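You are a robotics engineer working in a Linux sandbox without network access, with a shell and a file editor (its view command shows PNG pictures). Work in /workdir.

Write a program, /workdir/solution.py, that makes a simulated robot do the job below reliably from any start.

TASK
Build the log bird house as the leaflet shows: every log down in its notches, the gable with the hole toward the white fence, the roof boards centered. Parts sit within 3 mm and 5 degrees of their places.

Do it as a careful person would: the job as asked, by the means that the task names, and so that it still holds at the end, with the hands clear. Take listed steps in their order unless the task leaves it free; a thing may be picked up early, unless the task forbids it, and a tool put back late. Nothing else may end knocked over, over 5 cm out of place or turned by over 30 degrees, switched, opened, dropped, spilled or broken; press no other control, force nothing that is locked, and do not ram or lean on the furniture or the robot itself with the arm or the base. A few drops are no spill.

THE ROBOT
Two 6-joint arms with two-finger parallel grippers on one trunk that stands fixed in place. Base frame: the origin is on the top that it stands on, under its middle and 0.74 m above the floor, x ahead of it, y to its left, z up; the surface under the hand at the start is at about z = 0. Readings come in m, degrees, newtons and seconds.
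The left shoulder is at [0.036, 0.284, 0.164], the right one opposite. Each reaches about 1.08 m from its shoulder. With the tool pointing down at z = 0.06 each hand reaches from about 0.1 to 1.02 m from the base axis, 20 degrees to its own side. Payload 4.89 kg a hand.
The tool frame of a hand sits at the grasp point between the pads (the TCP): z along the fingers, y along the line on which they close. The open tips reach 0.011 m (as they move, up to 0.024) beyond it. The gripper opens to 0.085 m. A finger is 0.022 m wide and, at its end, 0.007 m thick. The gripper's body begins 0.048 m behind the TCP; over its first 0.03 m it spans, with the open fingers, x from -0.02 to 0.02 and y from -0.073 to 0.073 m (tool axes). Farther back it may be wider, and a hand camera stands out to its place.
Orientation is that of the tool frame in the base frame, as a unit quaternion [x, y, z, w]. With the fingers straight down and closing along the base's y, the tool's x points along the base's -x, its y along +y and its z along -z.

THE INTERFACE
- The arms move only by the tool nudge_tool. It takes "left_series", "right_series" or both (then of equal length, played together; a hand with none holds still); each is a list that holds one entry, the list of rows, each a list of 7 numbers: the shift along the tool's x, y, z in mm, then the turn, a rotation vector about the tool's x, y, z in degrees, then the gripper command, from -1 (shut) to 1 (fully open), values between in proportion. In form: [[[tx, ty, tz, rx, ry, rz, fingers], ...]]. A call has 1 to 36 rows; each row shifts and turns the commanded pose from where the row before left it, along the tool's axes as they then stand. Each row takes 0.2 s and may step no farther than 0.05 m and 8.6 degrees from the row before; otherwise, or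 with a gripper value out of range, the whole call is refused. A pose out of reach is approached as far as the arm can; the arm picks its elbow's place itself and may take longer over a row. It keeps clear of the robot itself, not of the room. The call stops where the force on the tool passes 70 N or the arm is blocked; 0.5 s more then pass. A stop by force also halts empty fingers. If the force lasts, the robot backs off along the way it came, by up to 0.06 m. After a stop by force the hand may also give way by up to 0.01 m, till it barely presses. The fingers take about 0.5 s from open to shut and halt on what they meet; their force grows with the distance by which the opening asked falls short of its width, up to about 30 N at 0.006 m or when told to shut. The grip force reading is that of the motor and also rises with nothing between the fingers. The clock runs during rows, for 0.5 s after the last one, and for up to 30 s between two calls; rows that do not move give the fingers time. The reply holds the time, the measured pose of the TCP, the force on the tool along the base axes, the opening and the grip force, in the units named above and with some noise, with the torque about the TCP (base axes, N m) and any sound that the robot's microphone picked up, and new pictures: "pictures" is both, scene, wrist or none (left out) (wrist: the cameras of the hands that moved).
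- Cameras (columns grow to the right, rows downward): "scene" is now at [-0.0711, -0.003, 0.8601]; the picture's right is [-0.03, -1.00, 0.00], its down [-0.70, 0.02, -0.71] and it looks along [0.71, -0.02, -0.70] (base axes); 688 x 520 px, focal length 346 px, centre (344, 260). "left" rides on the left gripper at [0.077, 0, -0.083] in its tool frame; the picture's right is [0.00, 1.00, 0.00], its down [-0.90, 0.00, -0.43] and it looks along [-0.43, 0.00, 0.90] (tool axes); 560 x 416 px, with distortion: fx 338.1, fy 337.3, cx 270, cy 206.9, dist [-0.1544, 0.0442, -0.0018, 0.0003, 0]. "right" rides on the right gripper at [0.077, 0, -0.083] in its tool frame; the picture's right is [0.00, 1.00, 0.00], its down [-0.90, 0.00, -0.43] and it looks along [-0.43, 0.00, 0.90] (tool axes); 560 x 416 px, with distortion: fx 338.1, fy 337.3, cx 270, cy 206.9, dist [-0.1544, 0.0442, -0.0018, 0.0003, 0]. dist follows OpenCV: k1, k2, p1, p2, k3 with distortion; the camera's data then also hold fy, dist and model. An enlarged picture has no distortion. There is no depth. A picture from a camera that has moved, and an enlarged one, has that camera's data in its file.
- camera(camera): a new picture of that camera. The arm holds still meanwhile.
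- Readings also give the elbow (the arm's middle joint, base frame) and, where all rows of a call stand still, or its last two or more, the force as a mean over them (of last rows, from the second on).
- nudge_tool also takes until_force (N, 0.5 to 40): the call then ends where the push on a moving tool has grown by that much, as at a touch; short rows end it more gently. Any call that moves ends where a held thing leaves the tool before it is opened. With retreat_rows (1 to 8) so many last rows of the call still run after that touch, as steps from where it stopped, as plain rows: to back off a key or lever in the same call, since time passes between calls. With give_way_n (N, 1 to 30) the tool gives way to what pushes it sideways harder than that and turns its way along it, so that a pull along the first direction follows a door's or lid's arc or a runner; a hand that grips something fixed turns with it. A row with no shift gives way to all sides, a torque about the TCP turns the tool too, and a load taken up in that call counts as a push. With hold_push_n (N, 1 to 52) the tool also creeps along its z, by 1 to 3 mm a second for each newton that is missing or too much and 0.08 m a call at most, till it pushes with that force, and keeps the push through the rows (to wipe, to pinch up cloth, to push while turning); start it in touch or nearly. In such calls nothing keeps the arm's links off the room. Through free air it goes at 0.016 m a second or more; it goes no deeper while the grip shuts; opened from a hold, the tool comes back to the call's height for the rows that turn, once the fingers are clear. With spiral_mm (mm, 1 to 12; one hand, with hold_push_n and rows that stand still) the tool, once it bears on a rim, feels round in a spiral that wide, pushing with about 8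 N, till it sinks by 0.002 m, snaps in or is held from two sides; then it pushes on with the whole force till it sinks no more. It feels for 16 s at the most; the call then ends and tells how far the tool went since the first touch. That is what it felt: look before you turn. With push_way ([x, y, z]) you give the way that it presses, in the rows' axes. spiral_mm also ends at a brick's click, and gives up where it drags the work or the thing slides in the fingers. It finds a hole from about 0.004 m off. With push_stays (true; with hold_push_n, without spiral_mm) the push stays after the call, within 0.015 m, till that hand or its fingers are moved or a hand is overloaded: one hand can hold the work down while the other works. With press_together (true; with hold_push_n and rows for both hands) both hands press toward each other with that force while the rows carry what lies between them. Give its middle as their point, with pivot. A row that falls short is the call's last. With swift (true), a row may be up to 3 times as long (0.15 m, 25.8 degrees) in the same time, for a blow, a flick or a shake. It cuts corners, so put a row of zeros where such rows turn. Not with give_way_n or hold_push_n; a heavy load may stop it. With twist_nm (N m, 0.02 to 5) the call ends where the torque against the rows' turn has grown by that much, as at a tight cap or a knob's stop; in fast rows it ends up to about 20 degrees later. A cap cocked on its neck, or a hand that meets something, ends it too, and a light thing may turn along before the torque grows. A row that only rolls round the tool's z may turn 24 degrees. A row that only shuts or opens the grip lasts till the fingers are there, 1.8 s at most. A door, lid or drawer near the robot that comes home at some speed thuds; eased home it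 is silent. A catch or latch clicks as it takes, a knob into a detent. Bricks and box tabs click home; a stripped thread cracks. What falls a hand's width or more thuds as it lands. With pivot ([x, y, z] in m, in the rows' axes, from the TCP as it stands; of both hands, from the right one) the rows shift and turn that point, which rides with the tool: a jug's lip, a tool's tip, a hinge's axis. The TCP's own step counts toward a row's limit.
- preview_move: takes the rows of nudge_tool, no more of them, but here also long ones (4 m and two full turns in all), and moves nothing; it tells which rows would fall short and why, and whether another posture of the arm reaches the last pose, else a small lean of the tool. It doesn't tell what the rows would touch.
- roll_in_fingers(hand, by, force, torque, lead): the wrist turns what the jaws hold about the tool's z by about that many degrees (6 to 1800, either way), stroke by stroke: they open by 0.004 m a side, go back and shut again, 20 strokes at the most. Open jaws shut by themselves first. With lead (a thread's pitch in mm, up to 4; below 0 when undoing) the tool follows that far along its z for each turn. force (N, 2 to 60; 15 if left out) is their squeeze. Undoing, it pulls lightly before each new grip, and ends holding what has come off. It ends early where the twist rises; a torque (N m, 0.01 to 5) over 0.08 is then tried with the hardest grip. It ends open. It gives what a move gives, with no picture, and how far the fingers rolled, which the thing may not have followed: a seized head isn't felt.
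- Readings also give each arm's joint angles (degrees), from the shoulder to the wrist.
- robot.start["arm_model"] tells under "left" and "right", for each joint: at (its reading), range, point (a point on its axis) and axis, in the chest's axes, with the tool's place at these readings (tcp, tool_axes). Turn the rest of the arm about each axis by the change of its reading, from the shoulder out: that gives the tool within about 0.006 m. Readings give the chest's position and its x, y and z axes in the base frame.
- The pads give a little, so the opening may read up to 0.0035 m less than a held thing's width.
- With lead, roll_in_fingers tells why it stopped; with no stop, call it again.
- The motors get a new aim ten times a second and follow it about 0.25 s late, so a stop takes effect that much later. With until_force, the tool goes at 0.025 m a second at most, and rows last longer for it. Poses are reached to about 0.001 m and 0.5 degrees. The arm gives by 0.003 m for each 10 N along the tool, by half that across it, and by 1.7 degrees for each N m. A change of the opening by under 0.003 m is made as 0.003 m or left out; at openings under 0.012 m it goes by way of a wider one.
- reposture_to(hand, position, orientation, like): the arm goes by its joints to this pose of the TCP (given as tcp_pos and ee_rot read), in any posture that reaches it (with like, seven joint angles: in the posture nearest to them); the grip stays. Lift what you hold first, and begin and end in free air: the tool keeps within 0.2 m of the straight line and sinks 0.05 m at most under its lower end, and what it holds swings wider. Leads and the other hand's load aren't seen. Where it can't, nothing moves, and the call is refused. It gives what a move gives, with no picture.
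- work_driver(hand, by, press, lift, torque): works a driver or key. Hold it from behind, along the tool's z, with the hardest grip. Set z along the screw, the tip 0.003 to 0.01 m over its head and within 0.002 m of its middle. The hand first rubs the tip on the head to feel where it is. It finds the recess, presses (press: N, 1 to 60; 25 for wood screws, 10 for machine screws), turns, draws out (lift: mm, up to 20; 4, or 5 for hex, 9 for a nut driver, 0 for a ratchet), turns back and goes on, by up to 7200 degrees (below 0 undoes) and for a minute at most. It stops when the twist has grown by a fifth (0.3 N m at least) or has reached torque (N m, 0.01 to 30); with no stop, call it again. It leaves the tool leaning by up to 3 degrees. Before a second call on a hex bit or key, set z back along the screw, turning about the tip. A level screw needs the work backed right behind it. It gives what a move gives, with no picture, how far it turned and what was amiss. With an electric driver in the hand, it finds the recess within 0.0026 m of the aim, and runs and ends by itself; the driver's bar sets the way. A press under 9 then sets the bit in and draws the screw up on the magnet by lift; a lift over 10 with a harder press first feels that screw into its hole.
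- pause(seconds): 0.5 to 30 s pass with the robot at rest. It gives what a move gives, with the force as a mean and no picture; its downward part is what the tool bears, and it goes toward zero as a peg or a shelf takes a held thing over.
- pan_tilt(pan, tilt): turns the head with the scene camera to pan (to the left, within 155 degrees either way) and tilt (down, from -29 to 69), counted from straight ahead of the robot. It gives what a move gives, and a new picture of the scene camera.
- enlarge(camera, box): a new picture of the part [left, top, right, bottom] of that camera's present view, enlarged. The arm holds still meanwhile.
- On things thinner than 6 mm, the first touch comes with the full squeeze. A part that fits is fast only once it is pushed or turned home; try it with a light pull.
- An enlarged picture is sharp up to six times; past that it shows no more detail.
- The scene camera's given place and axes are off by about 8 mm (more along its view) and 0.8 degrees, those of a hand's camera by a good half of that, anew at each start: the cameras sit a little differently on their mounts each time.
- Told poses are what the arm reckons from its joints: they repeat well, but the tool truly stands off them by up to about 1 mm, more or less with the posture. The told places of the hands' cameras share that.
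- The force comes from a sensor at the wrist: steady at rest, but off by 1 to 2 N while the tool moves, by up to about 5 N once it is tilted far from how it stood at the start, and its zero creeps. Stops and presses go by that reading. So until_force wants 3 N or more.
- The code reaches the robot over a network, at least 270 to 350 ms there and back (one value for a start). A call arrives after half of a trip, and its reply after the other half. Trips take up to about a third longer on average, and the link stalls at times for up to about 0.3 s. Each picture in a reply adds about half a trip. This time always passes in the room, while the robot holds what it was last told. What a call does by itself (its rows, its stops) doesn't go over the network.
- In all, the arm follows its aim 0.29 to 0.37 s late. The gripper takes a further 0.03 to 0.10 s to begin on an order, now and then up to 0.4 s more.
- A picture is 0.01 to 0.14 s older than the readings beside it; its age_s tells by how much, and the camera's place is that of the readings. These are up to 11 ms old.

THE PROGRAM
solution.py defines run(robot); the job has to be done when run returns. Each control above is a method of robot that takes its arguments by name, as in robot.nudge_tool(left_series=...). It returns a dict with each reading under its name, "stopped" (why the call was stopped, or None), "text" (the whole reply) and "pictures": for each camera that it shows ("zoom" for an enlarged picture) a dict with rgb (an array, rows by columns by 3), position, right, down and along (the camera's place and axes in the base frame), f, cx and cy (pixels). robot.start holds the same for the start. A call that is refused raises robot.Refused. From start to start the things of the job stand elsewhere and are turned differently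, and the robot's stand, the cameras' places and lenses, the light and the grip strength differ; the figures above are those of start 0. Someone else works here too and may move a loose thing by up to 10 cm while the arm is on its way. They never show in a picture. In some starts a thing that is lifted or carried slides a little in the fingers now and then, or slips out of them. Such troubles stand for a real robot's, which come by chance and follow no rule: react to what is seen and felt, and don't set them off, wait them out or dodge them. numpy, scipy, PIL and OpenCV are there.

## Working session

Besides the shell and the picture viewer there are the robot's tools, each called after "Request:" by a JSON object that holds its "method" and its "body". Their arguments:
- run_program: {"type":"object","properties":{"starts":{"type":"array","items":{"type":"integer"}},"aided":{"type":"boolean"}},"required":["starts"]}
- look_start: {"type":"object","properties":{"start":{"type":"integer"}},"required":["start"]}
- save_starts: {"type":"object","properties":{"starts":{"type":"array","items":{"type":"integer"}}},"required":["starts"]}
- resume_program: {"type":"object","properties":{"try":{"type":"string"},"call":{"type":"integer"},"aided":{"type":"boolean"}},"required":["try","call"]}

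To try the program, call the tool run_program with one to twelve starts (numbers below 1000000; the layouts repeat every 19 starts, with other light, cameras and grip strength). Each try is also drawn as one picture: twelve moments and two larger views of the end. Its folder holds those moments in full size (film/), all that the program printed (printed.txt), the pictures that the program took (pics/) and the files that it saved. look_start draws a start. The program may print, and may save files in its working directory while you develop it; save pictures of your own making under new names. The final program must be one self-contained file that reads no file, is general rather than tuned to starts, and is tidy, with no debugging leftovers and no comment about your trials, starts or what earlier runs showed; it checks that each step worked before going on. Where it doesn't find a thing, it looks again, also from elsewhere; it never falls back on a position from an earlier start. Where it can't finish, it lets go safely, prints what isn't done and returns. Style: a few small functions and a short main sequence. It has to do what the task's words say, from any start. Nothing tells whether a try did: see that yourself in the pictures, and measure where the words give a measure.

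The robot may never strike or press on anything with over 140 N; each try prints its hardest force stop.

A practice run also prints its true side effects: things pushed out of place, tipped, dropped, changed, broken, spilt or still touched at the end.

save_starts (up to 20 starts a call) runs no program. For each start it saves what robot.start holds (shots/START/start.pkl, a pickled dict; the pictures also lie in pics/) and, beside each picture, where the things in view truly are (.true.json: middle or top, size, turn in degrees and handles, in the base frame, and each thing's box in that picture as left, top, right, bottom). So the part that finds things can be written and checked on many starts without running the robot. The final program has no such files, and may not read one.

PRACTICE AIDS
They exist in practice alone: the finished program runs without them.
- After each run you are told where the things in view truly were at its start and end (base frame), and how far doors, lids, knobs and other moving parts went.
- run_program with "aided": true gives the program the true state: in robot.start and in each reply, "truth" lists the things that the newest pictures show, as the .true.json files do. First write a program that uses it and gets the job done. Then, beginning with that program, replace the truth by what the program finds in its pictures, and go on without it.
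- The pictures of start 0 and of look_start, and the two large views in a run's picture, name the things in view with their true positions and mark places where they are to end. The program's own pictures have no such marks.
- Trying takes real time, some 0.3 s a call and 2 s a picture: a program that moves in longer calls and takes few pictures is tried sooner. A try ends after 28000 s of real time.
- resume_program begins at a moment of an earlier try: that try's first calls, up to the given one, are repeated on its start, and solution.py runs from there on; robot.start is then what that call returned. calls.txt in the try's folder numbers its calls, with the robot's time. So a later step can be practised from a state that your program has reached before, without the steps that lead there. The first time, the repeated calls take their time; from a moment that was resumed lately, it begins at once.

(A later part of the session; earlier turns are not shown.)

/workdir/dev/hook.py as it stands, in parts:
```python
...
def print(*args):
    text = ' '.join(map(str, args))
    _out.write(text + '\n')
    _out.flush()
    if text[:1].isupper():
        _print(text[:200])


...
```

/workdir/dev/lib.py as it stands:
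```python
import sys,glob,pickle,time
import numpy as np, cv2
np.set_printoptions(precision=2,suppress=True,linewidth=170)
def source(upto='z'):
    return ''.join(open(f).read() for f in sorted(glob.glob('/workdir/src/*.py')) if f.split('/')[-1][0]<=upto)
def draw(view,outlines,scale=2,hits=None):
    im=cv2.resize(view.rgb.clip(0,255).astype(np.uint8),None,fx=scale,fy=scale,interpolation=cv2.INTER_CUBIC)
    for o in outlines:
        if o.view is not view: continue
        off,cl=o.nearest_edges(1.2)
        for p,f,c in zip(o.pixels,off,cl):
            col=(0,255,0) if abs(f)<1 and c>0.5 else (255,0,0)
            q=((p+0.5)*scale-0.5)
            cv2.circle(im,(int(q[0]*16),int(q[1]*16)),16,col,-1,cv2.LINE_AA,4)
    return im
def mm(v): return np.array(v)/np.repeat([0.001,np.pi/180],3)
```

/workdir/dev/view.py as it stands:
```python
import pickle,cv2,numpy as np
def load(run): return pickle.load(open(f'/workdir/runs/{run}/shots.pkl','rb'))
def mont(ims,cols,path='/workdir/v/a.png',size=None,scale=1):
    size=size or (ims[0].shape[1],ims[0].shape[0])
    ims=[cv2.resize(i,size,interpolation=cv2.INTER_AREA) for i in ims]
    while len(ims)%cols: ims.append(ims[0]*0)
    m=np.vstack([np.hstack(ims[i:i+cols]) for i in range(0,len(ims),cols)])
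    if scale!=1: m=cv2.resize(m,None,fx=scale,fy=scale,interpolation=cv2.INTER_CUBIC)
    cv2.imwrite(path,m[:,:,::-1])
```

```bash
cd /workdir && cat dev/svy.py; ls runs | tail -15; for s in 24 26 29; do echo "=== $s"; grep -n -E "DROP|Looking|Stopped|Not done|built" runs/019_start$s/out.txt | cut -c1-150 | head -50; done
```

```text
import sys; sys.path.insert(0,'/workdir/dev')
from lib import *; from view import *; from rec import *
import json
exec(source('i'))
def views_of(run,mounts=None,most=18):
    L=load_log(run); out=[]; w={}
    for k,(name,a,r) in enumerate(L):
        if len(out)>=most: break
        for side in SIDES:
            if side+'_gripper_width' in r: w[side]=r[side+'_gripper_width']
        for side in (r['pictures'] if name!='start' else ()):
            if side not in SIDES: continue
            v=View(r['pictures'][side],mounts[side] if mounts else np.eye(4)); T=v.told@inv(LENS)
            v.screens=[(finger_screen(round(w[side]/MM)),T)]; v.side=side; v.tool=T; v.call=k; v.reply=r; out.append(v)
    return out
def truth(n):
    return json.load(open(f'/workdir/shots/{n%19}/pics/000_scene.true.json'))['things']
def xyyaw(p): return np.array([p[0,3]*1000,p[1,3]*1000,np.degrees(np.arctan2(p[1,0],p[0,0]))])
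def floor_of(n):
    fl=truth(n)[0]; return shift(*fl['centre'][:2])@turn('z',fl['yaw']-90)@shift(-0.0175)
def state(run): return pickle.load(open(f'/workdir/runs/{run}/state.pkl','rb'))
def tcp(r,side):
    T=shift(*r[side+'_tcp_pos']); T[:3,:3]=Rotation.from_quat(r[side+'_ee_rot']).as_matrix(); return T
def rows_of(L,k,side):
    T=tcp(L[k-1][2],side); out=[T]
    for row in L[k][1][side+'_series'][0]: T=T@twist(np.array(row[:6])*STEP_UNITS); out.append(T)
    return np.array(out)
018_start23
018_start30
018_start33
018_start37
019_start21
019_start24
019_start25
019_start26
019_start28
019_start29
019_start31
019_start32
019_start34
019_start35
019_start36
=== 24
133:  DROP short log row 6 of 17 [ 762.72 -196.75  125.26] call 241
134:Looking again: test drop.
188:  DROP short log row 8 of 17 [ 733.59 -139.98  114.05] call 315
190:Looking again: test drop.
199:Looking again: the right hand missed its part.
253:  DROP long log row 10 of 29 [ 765.   -103.67  178.61] call 410
255:Looking again: test drop.
301:  DROP gable row 10 of 13 [726.62  54.08 172.83] call 484
302:Looking again: test drop.
362:  DROP roof board row 6 of 9 [830.29 187.48 120.08] call 571
364:Looking again: test drop.
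406:  DROP roof board row 5 of 8 [850.55 151.25 135.88] call 647
408:Looking again: test drop.
432:Looking again: the roof board is not where it was.
442:Looking again: the roof board is not where it was.
452:Looking again: the roof board is not where it was.
462:Looking again: the roof board is not where it was.
472:Looking again: the roof board is not where it was.
482:Looking again: the roof board is not where it was.
492:Looking again: the roof board is not where it was.
502:Looking again: the roof board is not where it was.
512:Looking again: the roof board is not where it was.
522:Looking again: the roof board is not where it was.
532:Looking again: the roof board is not where it was.
542:Looking again: the roof board is not where it was.
543:Stopped: too many tries have failed.
547:Not done: upper roof board.
=== 26
91:  DROP short log row 12 of 13 [727.26  44.68 102.95] call 163
92:Looking again: test drop.
164:Looking again: the right hand missed its part.
188:  DROP short log row 6 of 20 [ 858.65 -334.68   97.72] call 276
189:Looking again: test drop.
222:  DROP short log row 13 of 15 [828.84  28.19 135.08] call 328
223:Looking again: test drop.
291:  DROP gable row 3 of 10 [653.1  166.82  96.21] call 402
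292:Looking again: test drop.
324:Looking again: the gable is not seen in the fingers as it should be.
388:  DROP roof board row 25 of 52 [834.66 228.84 158.69] call 557
389:Looking again: test drop.
414:  DROP roof board row 6 of 10 [824.32 202.04 132.01] call 597
416:Looking again: test drop.
440:Looking again: the roof board is not where it was.
464:Looking again: the roof board is not where it was.
488:Looking again: the roof board is not where it was.
498:Looking again: the roof board is not where it was.
522:Looking again: the roof board is not where it was.
532:Looking again: the roof board is not where it was.
556:Looking again: the roof board is not where it was.
580:Looking again: the roof board is not where it was.
604:Looking again: the roof board is not where it was.
628:Looking again: the roof board is not where it was.
652:Looking again: the roof board is not where it was.
676:Looking again: the roof board is not where it was.
677:Stopped: too many tries have failed.
681:Not done: upper roof board.
=== 29
72:  DROP long log row 15 of 18 [708.02 -29.97 111.43] call 140
73:Looking again: test drop.
155:Looking again: the right hand missed its part.
254:  DROP gable row 15 of 24 [ 591.98 -199.23  335.87] call 350
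256:Looking again: test drop.
301:  DROP roof board row 3 of 9 [817.06 196.57  88.26] call 419
302:Looking again: test drop.
358:Looking again: the roof board is not where it was.
371:  DROP roof board row 22 of 23 [ 691.63 -143.14  150.13] call 559
372:Looking again: test drop.
396:Looking again: the right hand missed its part.
404:Looking again: the roof board is not where it was.
414:Looking again: the part slipped out of the left hand.
447:Looking again: the lower roof board does not sit in its place.
472:  DROP roof board row 2 of 9 [902.7  105.1   82.92] call 671
473:Looking again: test drop.
497:Looking again: the roof board is not where it was.
507:Looking again: the roof board is not where it was.
517:Looking again: the roof board is not where it was.
527:Looking again: the roof board is not where it was.
537:Looking again: the roof board is not where it was.
547:Looking again: the roof board is not where it was.
557:Looking again: the roof board is not where it was.
567:Looking again: the roof board is not where it was.
577:Looking again: the roof board is not where it was.
587:Looking again: the roof board is not where it was.
597:Looking again: the roof board is not where it was.
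607:Looking again: the roof board is not where it was.
608:Stopped: too many tries have failed.
612:Not done: upper roof board.
```

```bash
cd /workdir && sed -n 400,445p runs/019_start24/out.txt | cut -c1-260; ls runs/019_start24 | tail -50 | tr '\n' ' '; cat dev/mn.py
```

```text
stand options [11.85 11.85 11.85 11.85]
stands [(array([ 124.6, -119.5,   -0. ]), np.float64(0.8)), (array([ 538.9, -216.5,  179.9]), np.float64(0.87))]
  take left roof board [925.4 299.5   9.3] -10/+0 lean 0
    match 0.96 [-1.71 -0.45  0.13  0.    0.02 -0.06]
    width 37.9 None
    held 0.93 w 37.9 [ 0.37  0.1  -0.53 -0.   -0.03 -0.01] [42. 36. 36. 32.]
  DROP roof board row 5 of 8 [850.55 151.25 135.88] call 647
  [call 648 t=1768.6] heard: thud
Looking again: test drop.
house again 3 1 0.72 [814.7  28.9   0.1]
loose 3 r [852. 144.  -2.] 0.87*
    seated 0.89 [-0.25 -0.68 -0.89  0.42  0.05 -0.11] 158 158
    seated 0.87 [-0.34 -0.45  0.11  0.63 -0.04  0.12] 197 196
upper roof board call 664
  cost 0.1 
  take left roof board [883.6 514.3 -46.3] -10/+0 lean 0
    match 0.96 [-0.77 -0.31  0.35  0.   -0.    0.06]
    width 37.9 None
    held 0.91 w 37.9 [ 0.28  0.14 -0.15 -0.   -0.03  0.01] [40. 34. 34. 30.]
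  put left upper roof board [  0.  32. 140.]
    held 0.88 w 37.9 [ 0.05  0.01 -0.12 -0.   -0.02  0.  ] [37. 31. 27.]
    house 0.83 [814.6  30.5   0. ] [0.77 0.36 0.04]
    held 0.92 w 37.9 [ 0.02 -0.04  0.3   0.    0.01 -0.01] [41. 34. 31.]
    house 0.82 [814.6  30.4  -0. ] [ 0.47  0.44 -0.  ]
    down None short 2.3 [-1.   2.1 -0.5]
    home short -0.5 [-1.   1.7 -0.2]
    house 0.80 [814.7  30.5   0. ] [ 0.69  0.34 -0.02]
    seated 0.95 [ 0.13 -0.26 -0.32  0.01 -0.12  0.01] 46 46
upper roof board call 681
  none 
  drag left roof board [851.6 144.1  -1.6] [ 1.1  39.98 -0.  ] [-0.38 -0.66 -0.64]
    match 0.00 [0. 0. 0. 0. 0. 0.]
Looking again: the roof board is not where it was.
house again 3 1 0.70 [814.7  28.9   0.1]
loose 3 r [852. 144.  -2.] 0.81*
    seated 0.88 [-0.35 -0.16 -0.91  0.15  0.07  0.  ] 98 80
    seated 0.86 [-0.53 -0.36  0.14  0.55 -0.1   0.13] 189 194
    seated 0.67 [ 0.   -0.2  -0.34  0.12  0.1  -0.47] 60 54
upper roof board call 697
  none 
  drag left roof board [851.5 143.9  -1.7] [ 1.2  39.98 -0.  ] [-0.38 -0.66 -0.64]
    match 0.00 [-0.  0.  0.  0.  0.  0.]
Looking again: the roof board is not where it was.
house again 3 1 0.72 [814.7  28.8   0.1]
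loose 3 r [852. 144.  -2.] 0.79*
    seated 0.88 [-0.24 -0.2  -0.9   0.16  0.03 -0.11] 99 90
n212_seated.jpg n213_seated.jpg n214_seated.jpg n215_take.jpg out.txt pics printed.txt solution.py state.pkl state104.pkl state121.pkl state137.pkl state175.pkl state216.pkl state233.pkl state259.pkl state275.pkl state291.pkl state308.pkl state333.pkl state353.pkl state370.pkl state387.pkl state403.pkl state449.pkl state476.pkl state504.pkl state521.pkl state547.pkl state563.pkl state587.pkl state603.pkl state619.pkl state66.pkl state664.pkl state681.pkl state697.pkl state713.pkl state729.pkl state745.pkl state761.pkl state777.pkl state793.pkl state809.pkl state825.pkl state844.pkl state861.pkl stray428_long.pkl stray428_roof.pkl stray86_long.pkl import sys,glob; sys.path.insert(0,'/workdir/dev')
from view import *
run=sys.argv[1]; ims=[cv2.imread(glob.glob(f'/workdir/runs/{run}/n{int(k):03d}_*.jpg')[0])[:,:,::-1] for k in sys.argv[4:]]
mont(ims,int(sys.argv[2]),scale=float(sys.argv[3]))
```

```bash
cd /workdir && python3 dev/mn.py 019_start24 2 0.6 211 215; tail -c 3000 runs/019_start24/printed.txt; ls runs/019_start24/film runs/019_start24/*.png 2>/dev/null
```

```text
Looking again: test drop.
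Looking again: test drop.
Looking again: the right hand missed its part.
Looking again: test drop.
Looking again: test drop.
Looking again: test drop.
Looking again: test drop.
Looking again: the roof board is not where it was.
Looking again: the roof board is not where it was.
Looking again: the roof board is not where it was.
Looking again: the roof board is not where it was.
Looking again: the roof board is not where it was.
Looking again: the roof board is not where it was.
Looking again: the roof board is not where it was.
Looking again: the roof board is not where it was.
Looking again: the roof board is not where it was.
Looking again: the roof board is not where it was.
Looking again: the roof board is not where it was.
Looking again: the roof board is not where it was.
Stopped: too many tries have failed.
Not done: upper roof board.
runs/019_start24/film.png

runs/019_start24/film:
00_0s.png
01_61s.png
02_123s.png
03_204s.png
04_356s.png
05_553s.png
06_860s.png
07_1126s.png
08_1387s.png
09_1624s.png
10_2003s.png
11_2439s.png
```

View /workdir/v/a.png

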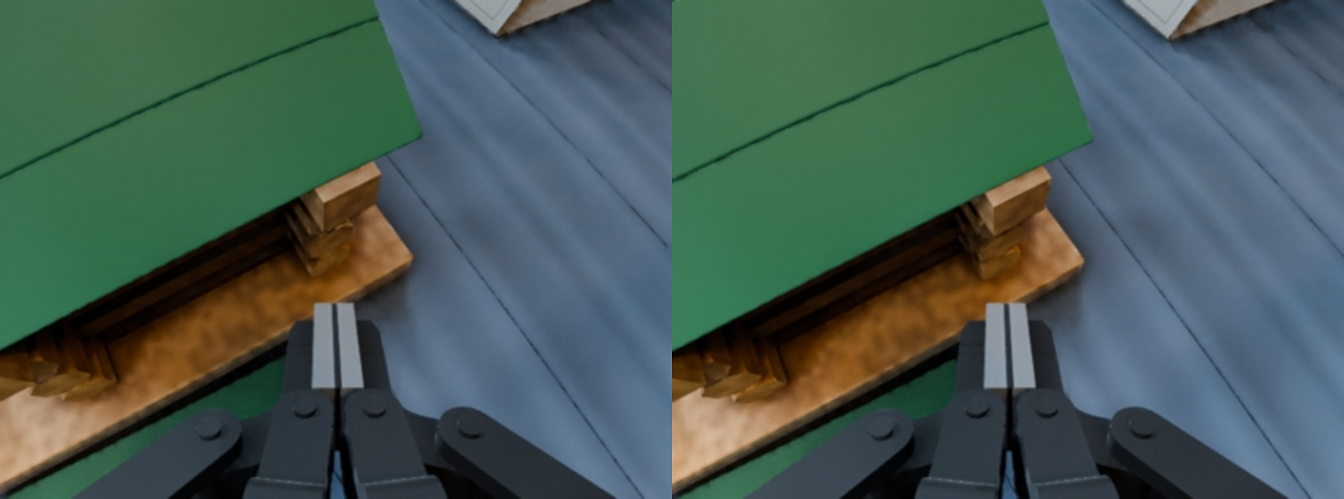

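```bash
cd /workdir && sed -n 414,470p runs/019_start26/out.txt | grep -v guess | cut -c1-220; echo ======; sed -n 345,410p runs/019_start29/out.txt | grep -v guess| cut -c1-220; echo ...; sed -n 470,500p runs/019_start29/out.txt | grep -v guess| cut -c1-220
```

```text
  DROP roof board row 6 of 10 [824.32 202.04 132.01] call 597
  [call 598 t=1603.7] heard: thud
Looking again: test drop.
house again 3 1 0.75 [787.1  42.9   0.2]
loose 3 r [868. 306.  -5.] 0.90 | r [822. 193.   2.] 0.83*
    seated 0.90 [-0.43 -0.72 -0.16  0.58  0.06  0.03] 201 202
    seated 0.90 [ 0.59 -0.25 -0.31  0.53  0.1   0.16] 205 218
upper roof board call 613
  cost 0.1 
  take left roof board [868.3 305.5  -5. ] -10/+0 lean 0
    match 0.95 [-0.44 -1.44  0.39 -0.    0.    0.1 ]
    width 38.2 None
    held 0.90 w 38.2 [ 0.34 -0.01 -0.89  0.   -0.04  0.12] [39. 34. 34. 31.]
  put left upper roof board [  0.  32. 140.]
    held 0.93 w 38.2 [-0.   -0.04 -0.33  0.    0.   -0.05] [42. 36. 31.]
    house 0.81 [787.   43.6  -0. ] [0.34 0.17 0.33]
    held 0.96 w 38.2 [-0.    0.08  0.   -0.    0.02  0.03] [45. 39. 35.]
    house 0.76 [787.   44.2  -0.1] [0.4  0.16 0.33]
    down None short 2.6 [-1.8 -2.6  1.2]
    home short 0.5 [-1.7 -2.3  1.2]
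    house 0.80 [786.9  43.7  -0. ] [0.41 0.12 0.33]
    seated 0.92 [-0.05 -0.02 -0.24  0.03  0.14  0.14] 62 63
upper roof board call 629
  none 
  drag left roof board [822.2 192.8   1.5] [-1.07 39.99 -0.  ] [-0.43 -0.25 -0.87]
    match 0.00 [0. 0. 0. 0. 0. 0.]
Looking again: the roof board is not where it was.
house again 3 1 0.74 [787.3  42.8   0.3]
loose 3 r [822. 192.   2.] 0.69*
      fits [(152, 0.79), (96, 0.68), (114, 0.71), (76, 0.65), (42, 0.58), (58, 0.62), (12, 0.52), (40, 0.58), (-77, 0.34), (172, 0.82), (-20, 0.46), (-60, 0.39)]
stray roof board [0.75 0.19 0.1 ] 3 0.82 [822.77 192.13   6.84  16.72   0.82   1.47]
    seated 0.86 [-0.24 -0.55 -0.41 -0.01  0.08  0.11] 96 95
    seated 0.90 [ 0.36 -0.11 -0.33  1.6   0.14 -0.01] 182 213
    seated 0.79 [-0.24 -1.12 -0.2   0.08  0.07  0.12] 88 55
upper roof board call 645
  none 
  drag left roof board [822.8 192.1   1.6] [-1.1  39.98 -0.  ] [-0.35 -0.35 -0.87]
    match 0.00 [ 0.  0.  0.  0. -0.  0.]
Looking again: the roof board is not where it was.
house again 3 1 0.75 [787.2  42.8   0.3]
loose 3 r [822. 192.   2.] 0.69*
======
  put left lower roof board [  0.  62. 116.]
    held 0.98 w 38.1 [ 0.02 -0.14 -0.15 -0.   -0.   -0.04] [39. 33. 26.]
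    house 0.81 [700.5 -75.5  -4.7] [-0.63 -0.2   0.08]
    held 0.98 w 38.1 [-0.06  0.    0.01  0.   -0.   -0.  ] [39. 33. 29.]
    house 0.78 [700.5 -75.   -4.6] [-0.76 -0.32  0.07]
    down None short 2.6 [-1.2 -3.1  2. ]
    home short 1.3 [-1.2 -2.5  4.1]
    house 0.73 [700.7 -74.9  -4.6] [-0.19 -0.35  0.07]
    seated 0.97 [-0.02 -0.2   0.31 -0.01  0.08  0.07] 83 82
lower roof board call 512
  cost -38.9 
  take left roof board [823.1 197.3  11.2] +0/+25 lean 0
    match 0.07 [ 0.23 -5.01 -0.21  0.1  -0.01 -2.29]
Looking again: the roof board is not where it was.
house again 3 1 0.77 [700.8 -75.   -4.7]
loose 3 r [894. 416.  19.] 0.84 | r [917. 197.   9.] 0.73* | r [935. 125.  -1.] 0.78
    seated 0.94 [ 0.16 -0.55  0.08  0.47  0.11 -0.06] 178 182
lower roof board call 528
  cost 6.8 park
stand options [8.38 8.38 8.76 8.76]
stand options [11.85 11.85 11.85 11.85]
stands [(array([ 125.4, -127.2,   -0. ]), np.float64(0.82)), (array([ 545.2, -217.6,  179.9]), np.float64(0.93))]
  take left roof board [916.9 197.4   8.8] +0/+25 lean 0
    match 0.97 [-0.07 -0.23 -0.04 -0.    0.01 -0.03]
    width 38.1 None
    held 0.93 w 38.1 [ 0.26  0.37 -0.32  0.   -0.03  0.39] [35. 29. 28. 28.]
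  DROP roof board row 22 of 23 [ 691.63 -143.14  150.13] call 559
Looking again: test drop.
house again 3 1 0.65 [700.9 -75.2  -4.7]
loose 3 
      fits [(-23, 0.45), (-103, 0.29), (-93, 0.3), (56, 0.61), (-41, 0.42), (45, 0.6), (163, 0.83), (-124, 0.24), (-50, 0.4), (163, 0.83), (-103, 0.29), (-100, 0.3)]
stray roof board [ 0.68 -0.16  0.16] 3 0.83 [ 689.6  -154.29  114.45   -1.43  -42.49  170.2 ]
    seated 0.96 [ 0.19 -0.67  0.03  0.52  0.09  0.03] 185 185
lower roof board call 574
  cost -39.9 
  take right roof board [ 689.6 -154.3  175.3] -10/+0 lean 0
    match 0.89 [ 0.08  0.17 -2.95 -0.12  0.04  0.17]
  [call 579 t=1541.8] stopped in row 1 (right hand): the held thing left the tool; the commanded pose is now the measured one
    width 0.0 None
Looking again: the right hand missed its part.
house again 3 1 0.65 [701.5 -70.7  -4.8]
loose 3 r [ 688. -205.  -12.] 0.83*
    seated 0.93 [-0.27 -1.2   0.15  0.45  0.02  0.04] 159 166
lower roof board call 595
  cost -39.5 
  take right roof board [ 689.6 -153.   175.5] -10/+16 lean 0
    match 0.36 [ 9.43  4.65 -0.08  0.26 -0.62 -0.23]
Looking again: the roof board is not where it was.
house again 3 1 0.67 [701.5 -70.9  -4.8]
loose 3 r [ 688. -205.  -12.] 0.77
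    seated 0.96 [-0.2  -1.44  0.02  0.52  0.04 -0.04] 174 160
lower roof board call 611
  cost 4.0 
  take left roof board [893.8 416.   18.7] -30/-16 lean 0
...
    width 38.1 None
    held 0.88 w 38.1 [ 0.83  0.55 -0.27 -0.   -0.12 -0.02] [42. 36. 34. 34.]
  DROP roof board row 2 of 9 [902.7  105.1   82.92] call 671
Looking again: test drop.
house again 3 1 0.68 [701.5 -70.2  -4.8]
loose 3 r [909.  99.   7.] 0.74*
    seated 0.95 [-0.34 -0.81 -0.22  0.46  0.04  0.12] 158 167
    seated 0.89 [-0.42 -0.48 -0.54  0.53  0.04 -0.07] 191 180
upper roof board call 688
  cost 0.3 
  take left roof board [909.1  99.3   6.7] -10/+8 lean 0
    match 0.97 [ 0.03 -0.16  0.16  0.    0.   -0.03]
    width 38.1 None
    held 0.92 w 38.1 [ 0.6   0.54 -0.18 -0.   -0.01  0.25] [32. 26. 26. 23.]
  put left upper roof board [  0.  32. 140.]
    held 0.95 w 38.1 [ 0.03  0.    0.04 -0.    0.01 -0.07] [33. 27. 25.]
    house 0.67 [702.  -69.5  -4.7] [-0.46  0.06  0.04]
    held 0.96 w 38.1 [-0.   -0.01  0.05 -0.   -0.    0.06] [35. 29. 25.]
    house 0.67 [701.7 -70.   -4.8] [-0.31 -0.1   0.09]
    down None short 2.9 [-0.7 -3.4  1.8]
    home short -0.1 [-1.  -3.5  1.7]
    house 0.69 [701.7 -69.7  -4.8] [-0.54 -0.02  0.06]
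    seated 0.94 [ 0.18  0.13 -0.27  0.02  0.05  0.01] 63 61
upper roof board call 705
  none 
  drag right roof board [ 688.  -205.3  -12.3] [  1.86 -39.96   0.  ] [ 0.43  0.25 -0.87]
    match 0.00 [ 0. -0.  0.  0.  0. -0.]
Looking again: the roof board is not where it was.
house again 3 1 0.70 [701.8 -70.3  -4.8]
loose 3 r [ 688. -205.  -12.] 0.76*
    seated 0.95 [-0.09 -0.5  -0.3   0.03  0.07  0.08] 89 90
```

```bash
cd /workdir && grep -n -B9 -A7 "does not sit" runs/019_start25/out.txt | grep -v guess | cut -c1-200 | head -90; echo =====; grep -n -B9 -A7 "does not sit" runs/019_start34/out.txt | grep -v guess | cut -c1-200 | head -60
```

```text
99-    house 0.68 [ 810.4    8.7 -178.5] [-1.01  0.1  -0.03]
100-  [call 184 t=587.6] stopped in row 11 (right hand): the force on the tool changed by as much as was asked; the commanded pose now lies on the row's line, as far along as the tool got
101-    down stopped in row 11 (right hand): the force on the tool changed by as much as was asked; the commanded pose now lies on the row's line, as far along as the tool got short 5.3 [-0.8 -0.7 -1.
102-    held 0.56 w 20.0 [-0.   -0.03  0.06  0.    0.02 -0.02] [ 7. -2. -4. -5.]
103-    house 0.66 [ 810.2    8.5 -178.5] [-1.02  0.09 -0.02]
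104-    down None short 3.1 [-0.6 -0.5 -0.2]
105-    home short 2.1 [-0.2 -0.5  2. ]
106-    house 0.66 [ 810.5    8.8 -178.4] [-0.74  0.11 -0.08]
107-    seated 0.69 [-0.97  0.02  3.77  0.24 -0.61 -0.18] 22 30
108:Looking again: the short log in layer 1 does not sit in its place.
109-house again 3 1 0.69 [ 810.4    8.6 -178.5]
110-loose 3 l [897. 160.  12.] 0.85 | l [ 910. -119.    1.] 0.75 | s [ 716. -232.   -1.] 0.86 | s [ 828. -279.    6.] 0.80 | g [610.  90. -74.] 0.82 | g [660. 249. -25.] 0.80 | l [ 773. -428.  -80.] 0
--
179-  put right short log in layer 2 [-60.   0.  55.]
180-    held 0.56 w 20.0 [-0.06  0.1   0.15  0.    0.01 -0.03] [  6.   1.   0. -10.]
181-    house 0.78 [ 810.4    8.7 -178.4] [-0.64 -0.07 -0.06]
182-    held 0.56 w 20.0 [ 0.   -0.02  0.13  0.    0.01 -0.04] [ 6. -0. -1. -9.]
183-    house 0.79 [ 810.4    8.8 -178.4] [-0.69 -0.11 -0.04]
184-    down None short 3.0 [-0.3 -0.3  0.4]
185-    home short 1.1 [-0.4 -0.4  2.2]
186-    house 0.77 [ 810.5    9.  -178.4] [-0.59 -0.09 -0.13]
187-    seated 0.66 [-3.48  0.04  4.61 -0.51 -0.15 -0.01] 16 27
188:Looking again: the short log in layer 2 does not sit in its place.
189-house again 3 1 0.66 [ 810.3    8.5 -178.5]
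190-loose 3 l [ 910. -170.   -2.] 0.87 | g [609.  91. -74.] 0.87 | l [ 933. -216.   -4.] 0.76 | l [ 910. -329.    1.] 0.84 | l [ 910. -384.   -1.] 0.82 | g [660. 249. -25.] 0.83 | s [ 828. -281.    6.
--
281-  put right short log in layer 3 [-60.   0.  77.]
282-    held 0.60 w 20.0 [-0.02 -0.04  0.09  0.    0.    0.04] [10.  3. -2. -6.]
283-    house 0.73 [ 810.3    8.4 -178.6] [-0.4  -0.19  0.03]
284-    held 0.63 w 20.0 [ 0.02  0.    0.07  0.   -0.   -0.01] [13.  3.  3. -5.]
285-    house 0.80 [ 810.5    8.8 -178.6] [-0.38 -0.16  0.04]
286-    down None short 4.2 [-1.8 -0.1  1.8]
287-    home short 1.1 [-0.5 -0.3  0.2]
288-    house 0.77 [ 810.1    8.8 -178.6] [-0.45 -0.28  0.04]
289-    seated 0.70 [-0.83  0.43  2.32  0.09  0.64  0.27] 11 34
290:Looking again: the short log in layer 3 does not sit in its place.
291-house again 3 1 0.64 [ 810.3    8.4 -178.6]
292-loose 3 g [609.  90. -74.] 0.87 | l [ 935. -217.   -4.] 0.81 | l [ 859. -125.  -12.] 0.78 | g [659. 249. -25.] 0.83
=====
73-  put right short log in layer 1 [-60.   0.  33.]
74-    held 0.58 w 20.1 [ 0.02  0.1  -0.15  0.    0.   -0.05] [10.  4.  3.  2.]
75-    house 0.66 [845.8  28.8  -6. ] [-0.45 -0.12 -0.02]
76-    held 0.60 w 20.1 [-0.08 -0.02 -0.11  0.    0.01 -0.09] [11.  6.  5.  2.]
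77-    house 0.68 [845.7  29.   -6. ] [-0.59 -0.07 -0.05]
78-    down None short 2.2 [ 0.2  0.  -0.5]
79-    home short 0.3 [0.2 0.1 0.8]
80-    house 0.67 [845.8  28.8  -5.9] [-0.48 -0.09  0.06]
81-    seated 0.67 [ 0.18 -0.26  2.86 -0.59  1.48  0.  ] 9 27
82:Looking again: the short log in layer 1 does not sit in its place.
83-house again 3 1 0.72 [845.5  28.9  -5.9]
84-loose 3 l [ 910. -169.   -2.] 0.84 | l [ 903. -121.    4.] 0.81 | l [ 904. -250.   -8.] 0.88 | l [ 915. -319.    9.] 0.88 | l [ 863. -460.   13.] 0.87
```

```bash
cd /workdir && python3 - <<'E'
import re,glob
for run in ('019_start25','019_start34'):
    n=0; files=sorted(glob.glob(f'runs/{run}/n*.jpg'))
    seated=[f for f in files if 'seated' in f]
    lines=[l for l in open(f'runs/{run}/out.txt') if l.startswith('    seated')]
    for f,l in zip(seated,lines): print(f.split('/')[-1], l.strip())
E
```

```text
n021_seated.jpg seated 0.61 [0.12 0.12 0.18 0.   0.01 0.04] 20 23
n031_seated.jpg seated 0.69 [-0.97  0.02  3.77  0.24 -0.61 -0.18] 22 30
n042_seated.jpg seated 0.72 [0.12 0.05 0.09 0.   0.03 0.01] 44 44
n050_seated.jpg seated 0.66 [0.48 0.03 0.15 0.01 0.06 0.21] 32 32
n058_seated.jpg seated 0.75 [ 0.03  0.12  0.26 -0.01  0.    0.43] 47 49
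n066_seated.jpg seated 0.66 [-3.48  0.04  4.61 -0.51 -0.15 -0.01] 16 27
n077_seated.jpg seated 0.72 [ 0.27  0.07  0.09  0.    0.06 -0.16] 44 45
n087_seated.jpg seated 0.70 [ 0.3  -0.17  0.17  0.01  0.07 -0.15] 41 41
n099_seated.jpg seated 0.89 [ 0.15 -0.57  0.39  0.01 -0.03 -0.3 ] 65 60
n107_seated.jpg seated 0.70 [-0.83  0.43  2.32  0.09  0.64  0.27] 11 34
n118_seated.jpg seated 0.69 [ 0.36 -0.11  2.58  0.41  0.08 -0.02] 18 31
n126_seated.jpg seated 0.75 [-0.16  0.05 -0.12  0.   -0.05  0.22] 51 52
n138_seated.jpg seated 0.67 [ 0.14  0.17 -0.09  0.    0.02 -0.3 ] 32 33
n007_seated.jpg seated 0.64 [-0.28  0.17  0.19 -0.   -0.02  0.09] 22 30
n021_seated.jpg seated 0.67 [ 0.18 -0.26  2.86 -0.59  1.48  0.  ] 9 27
```

```bash
cd /workdir && python3 dev/mn.py 019_start25 2 0.7 31 66 107 118
```

```text
(no output)
```

View /workdir/v/a.png

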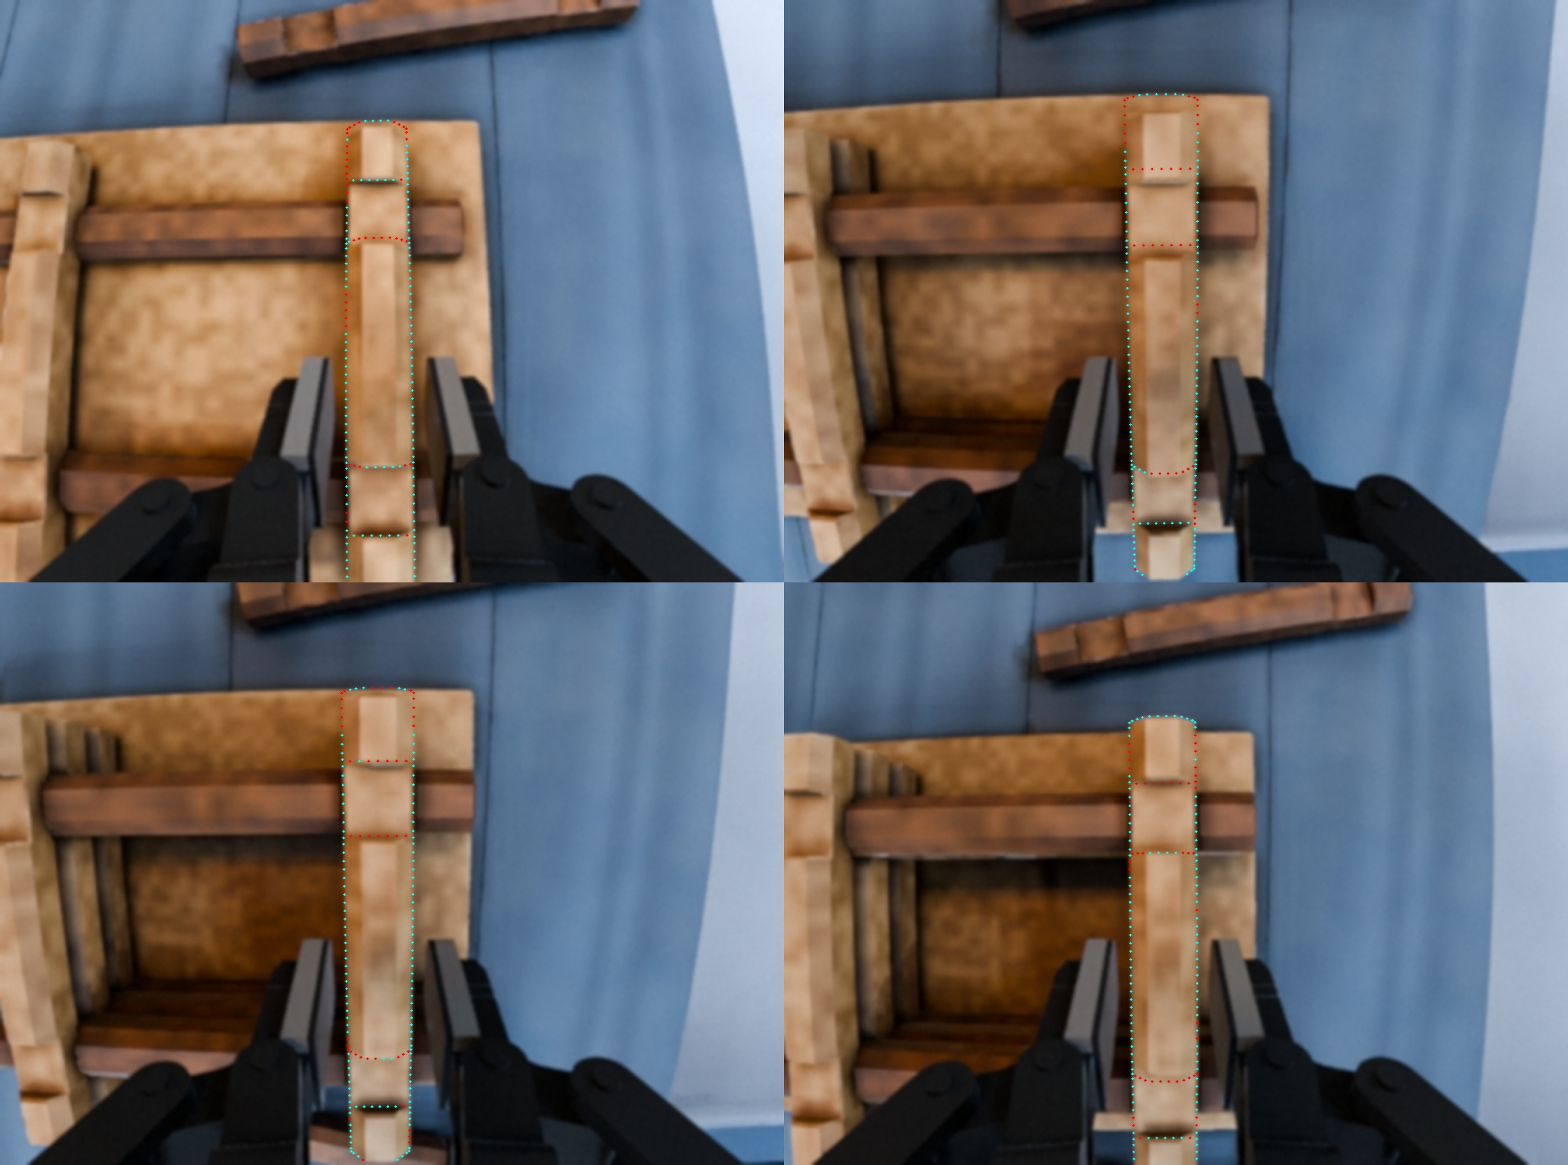

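```bash
cd /workdir && grep -n -E "DROP|Looking|Stopped|Not done|built|put |seated|stray" runs/019_start36/out.txt | cut -c1-170; tail -25 runs/019_start36/out.txt | cut -c1-200
```

```text
27:  put right short log in layer 1 [-60.   0.  33.]
35:    seated 0.68 [ 0.35 -0.24  0.23 -0.01 -0.03  0.07] 33 29
42:  DROP short log row 8 of 17 [753.4 -91.  131.1] call 92
43:Looking again: test drop.
52:  put right short log in layer 1 [60.  0. 33.]
61:    seated 0.73 [ 0.24 -0.26  0.18 -0.   -0.    0.05] 41 41
71:  DROP long log row 3 of 9 [847.25  92.44  90.79] call 156
72:Looking again: test drop.
88:stray long log [0.83 0.02 0.12] 3 0.76 [850.97  97.12  53.91  -1.08  -3.08  13.38]
100:  put right long log in layer 1 [ 0. 45. 44.]
108:    seated 0.72 [ 0.59  0.36  0.14 -0.01 -0.01  0.24] 39 41
118:  put right long log in layer 1 [  0. -45.  44.]
126:    seated 0.72 [ 0.03 -0.15  0.08 -0.01 -0.05 -0.16] 41 43
133:Looking again: the left hand missed its part.
142:  put right short log in layer 2 [-60.   0.  55.]
150:    seated 0.75 [ 0.    0.13  0.29  0.   -0.01  0.05] 47 47
157:  put right short log in layer 2 [60.  0. 55.]
165:    seated 0.67 [-0.26  0.15 -0.07 -0.02 -0.03 -0.1 ] 30 36
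172:  put right long log in layer 2 [  0. -45.  66.]
180:    seated 0.71 [-0.13  0.19 -0.12  0.01  0.01 -0.15] 43 44
187:  put right long log in layer 2 [ 0. 45. 66.]
195:    seated 0.74 [ 0.49  0.03  0.05 -0.   -0.05  0.05] 47 45
202:Looking again: the left hand missed its part.
211:  DROP short log row 23 of 41 [701.85  -7.5  132.93] call 353
212:Looking again: test drop.
226:  DROP short log row 12 of 16 [853.34  28.7  142.06] call 387
227:Looking again: test drop.
243:stray short log [ 0.88 -0.01  0.16] 3 0.78 [852.7   29.44  82.58  -2.41  -3.11  94.73]
250:  put right short log in layer 3 [-60.   0.  77.]
258:    seated 0.77 [ 0.23 -0.17  0.04  0.    0.05 -0.06] 48 46
278:  put right short log in layer 3 [60.  0. 77.]
286:    seated 0.65 [ 0.29 -0.11  0.36 -0.02 -0.01  0.05] 24 27
293:  put right long log in layer 3 [  0. -45.  88.]
301:    seated 0.74 [-0.02 -0.31 -0.05  0.01 -0.07 -0.  ] 49 49
308:  put right long log in layer 3 [ 0. 45. 88.]
316:    seated 0.82 [ 0.43 -0.29  0.05  0.01  0.02 -0.16] 60 59
323:  DROP gable row 8 of 9 [756.02  30.6  136.6 ] call 505
324:Looking again: test drop.
long log in layer 3 call 481
  cost 0.5 
  take right long log [ 934.9 -225.8    2.5] +0/-8 lean 0
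    match 0.88 [-1.19  1.99  0.36  0.    0.02  0.37]
    width 20.0 None
    held 0.86 w 20.0 [-0.14  0.25 -0.11 -0.   -0.12 -0.05] [45. 40. 33. 30.]
  put right long log in layer 3 [ 0. 45. 88.]
    held 0.83 w 20.0 [-0.13 -0.05  0.29  0.   -0.   -0.05] [ 42.  21.  16. -18.]
    house 0.76 [815.7  30.3  -0.2] [ 0.33 -0.09  0.12]
    held 0.79 w 20.0 [-0.06 -0.02  0.14  0.    0.01 -0.02] [ 37.  19.  12. -20.]
    house 0.75 [815.7  30.2  -0.3] [ 0.27 -0.08  0.17]
    down None short 3.0 [0.4 0.  0.5]
    home short 0.3 [0.2 0.  1. ]
    house 0.77 [815.7  30.2  -0.3] [ 0.42 -0.05  0.17]
    seated 0.82 [ 0.43 -0.29  0.05  0.01  0.02 -0.16] 60 59
gable with the hole call 497
  cost 0.0 
  take left gable [632.5 138.3  60.9] +0/+0 lean 0
    match 0.96 [-0.17  0.99  0.69 -0.06 -0.02  0.19]
    width 20.0 None
    held 0.91 w 20.0 [ 0.19  0.07  0.43 -0.01 -0.08  0.  ] [55. 49. 47. 47.]
  DROP gable row 8 of 9 [756.02  30.6  136.6 ] call 505
Looking again: test drop.
house again 3 49 0.46 [816.8  30.9  -0.5]
loose 3 
```

View /workdir/runs/019_start36/film.png

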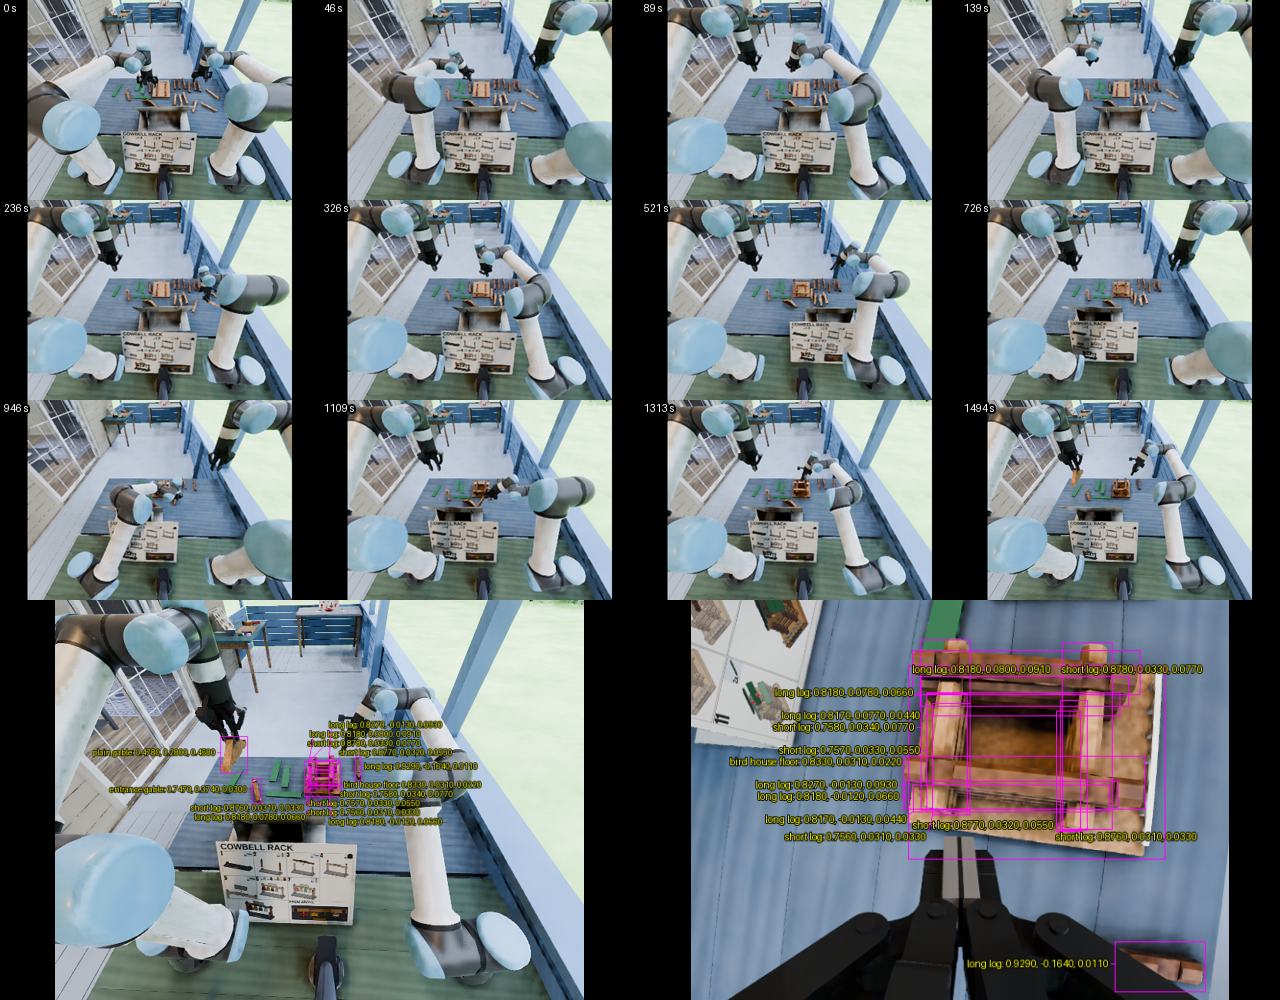

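```bash
cd /workdir && for s in 24 26 28 29 32 35 36 31 25 34 21; do echo "=== $s"; grep -B5 "missed its part" runs/019_start$s/out.txt | grep -E "take|match|width|hand over" | cut -c1-150; done
```

```text
=== 24
  take right short log [ 733.5 -128.6   49.6] -10/+0 lean 0
    match 0.91 [ 0.71  0.13  0.69  0.   -0.   -0.03]
    width 30.0 stopped in row 7 (right hand): the force on the tool changed by as much as was asked; the commanded pose now lies on the row's line, as
=== 26
  take right long log [ 902.3 -335.4   -2.6] +0/+8 lean 0
    match 0.92 [-0.3   0.32  0.59 -0.01 -0.01 -0.06]
    width 29.5 stopped in row 6 (right hand): the force on the tool changed by as much as was asked; the commanded pose now lies on the row's line, as
=== 28
  take left short log [710.   21.8  75.1] +65/+55 lean 0
    match 0.92 [ 0.6   0.32  0.64 -0.    0.02  0.04]
    width 0.0 None
  take left short log [709.   17.8  74.9] +65/+45 lean 14
    match 0.86 [-0.1   0.21  0.29 -0.02  0.02 -0.02]
    width 30.0 stopped in row 7 (left hand): the force on the tool changed by as much as was asked; the commanded pose now lies on the row's line, as 
  take left short log [709.1  17.9  74.9] +65/+45 lean 14
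    match 0.85 [-0.27  0.2   0.32 -0.03  0.02 -0.09]
    width 30.0 stopped in row 7 (left hand): the force on the tool changed by as much as was asked; the commanded pose now lies on the row's line, as 
  take left short log [709.1  17.8  74.9] +65/+45 lean 14
    match 0.80 [ 0.1   0.51  0.31 -0.03  0.02  0.  ]
    width 0.0 None
=== 29
  take right long log [ 918.1 -375.4    2. ] +0/+0 lean 0
    match 0.92 [-0.53  0.25  0.48 -0.01 -0.   -0.01]
    width 0.0 None
  take right roof board [ 689.6 -154.3  175.3] -10/+0 lean 0
    match 0.89 [ 0.08  0.17 -2.95 -0.12  0.04  0.17]
    width 0.0 None
=== 32
  take right short log [ 727.9 -303.2   24.9] +10/+35 lean 0
    match 0.84 [-0.62 -0.27  0.52 -0.   -0.   -0.03]
    width 29.9 stopped in row 7 (right hand): the force on the tool changed by as much as was asked; the commanded pose now lies on the row's line, as
=== 35
  take right long log [ 908.2 -319.6    4.5] +0/+0 lean 0
    match 0.93 [-0.11  2.07  0.78 -0.   -0.01 -0.02]
    width 29.9 stopped in row 6 (right hand): the force on the tool changed by as much as was asked; the commanded pose now lies on the row's line, as
=== 36
  take left short log [ 690.4 -109.6   -7. ] +0/+0 lean 0
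    match 0.92 [-0.55 -0.09  0.54 -0.01 -0.02 -0.05]
    width 30.0 stopped in row 7 (left hand): the force on the tool changed by as much as was asked; the commanded pose now lies on the row's line, as 
  take left short log [ 690.4 -109.6   -7.2] +0/+16 lean 0
    match 0.91 [-0.85 -0.05  0.35  0.    0.    0.12]
    width 30.0 stopped in row 7 (left hand): the force on the tool changed by as much as was asked; the commanded pose now lies on the row's line, as 
=== 31
=== 25
=== 34
=== 21
```

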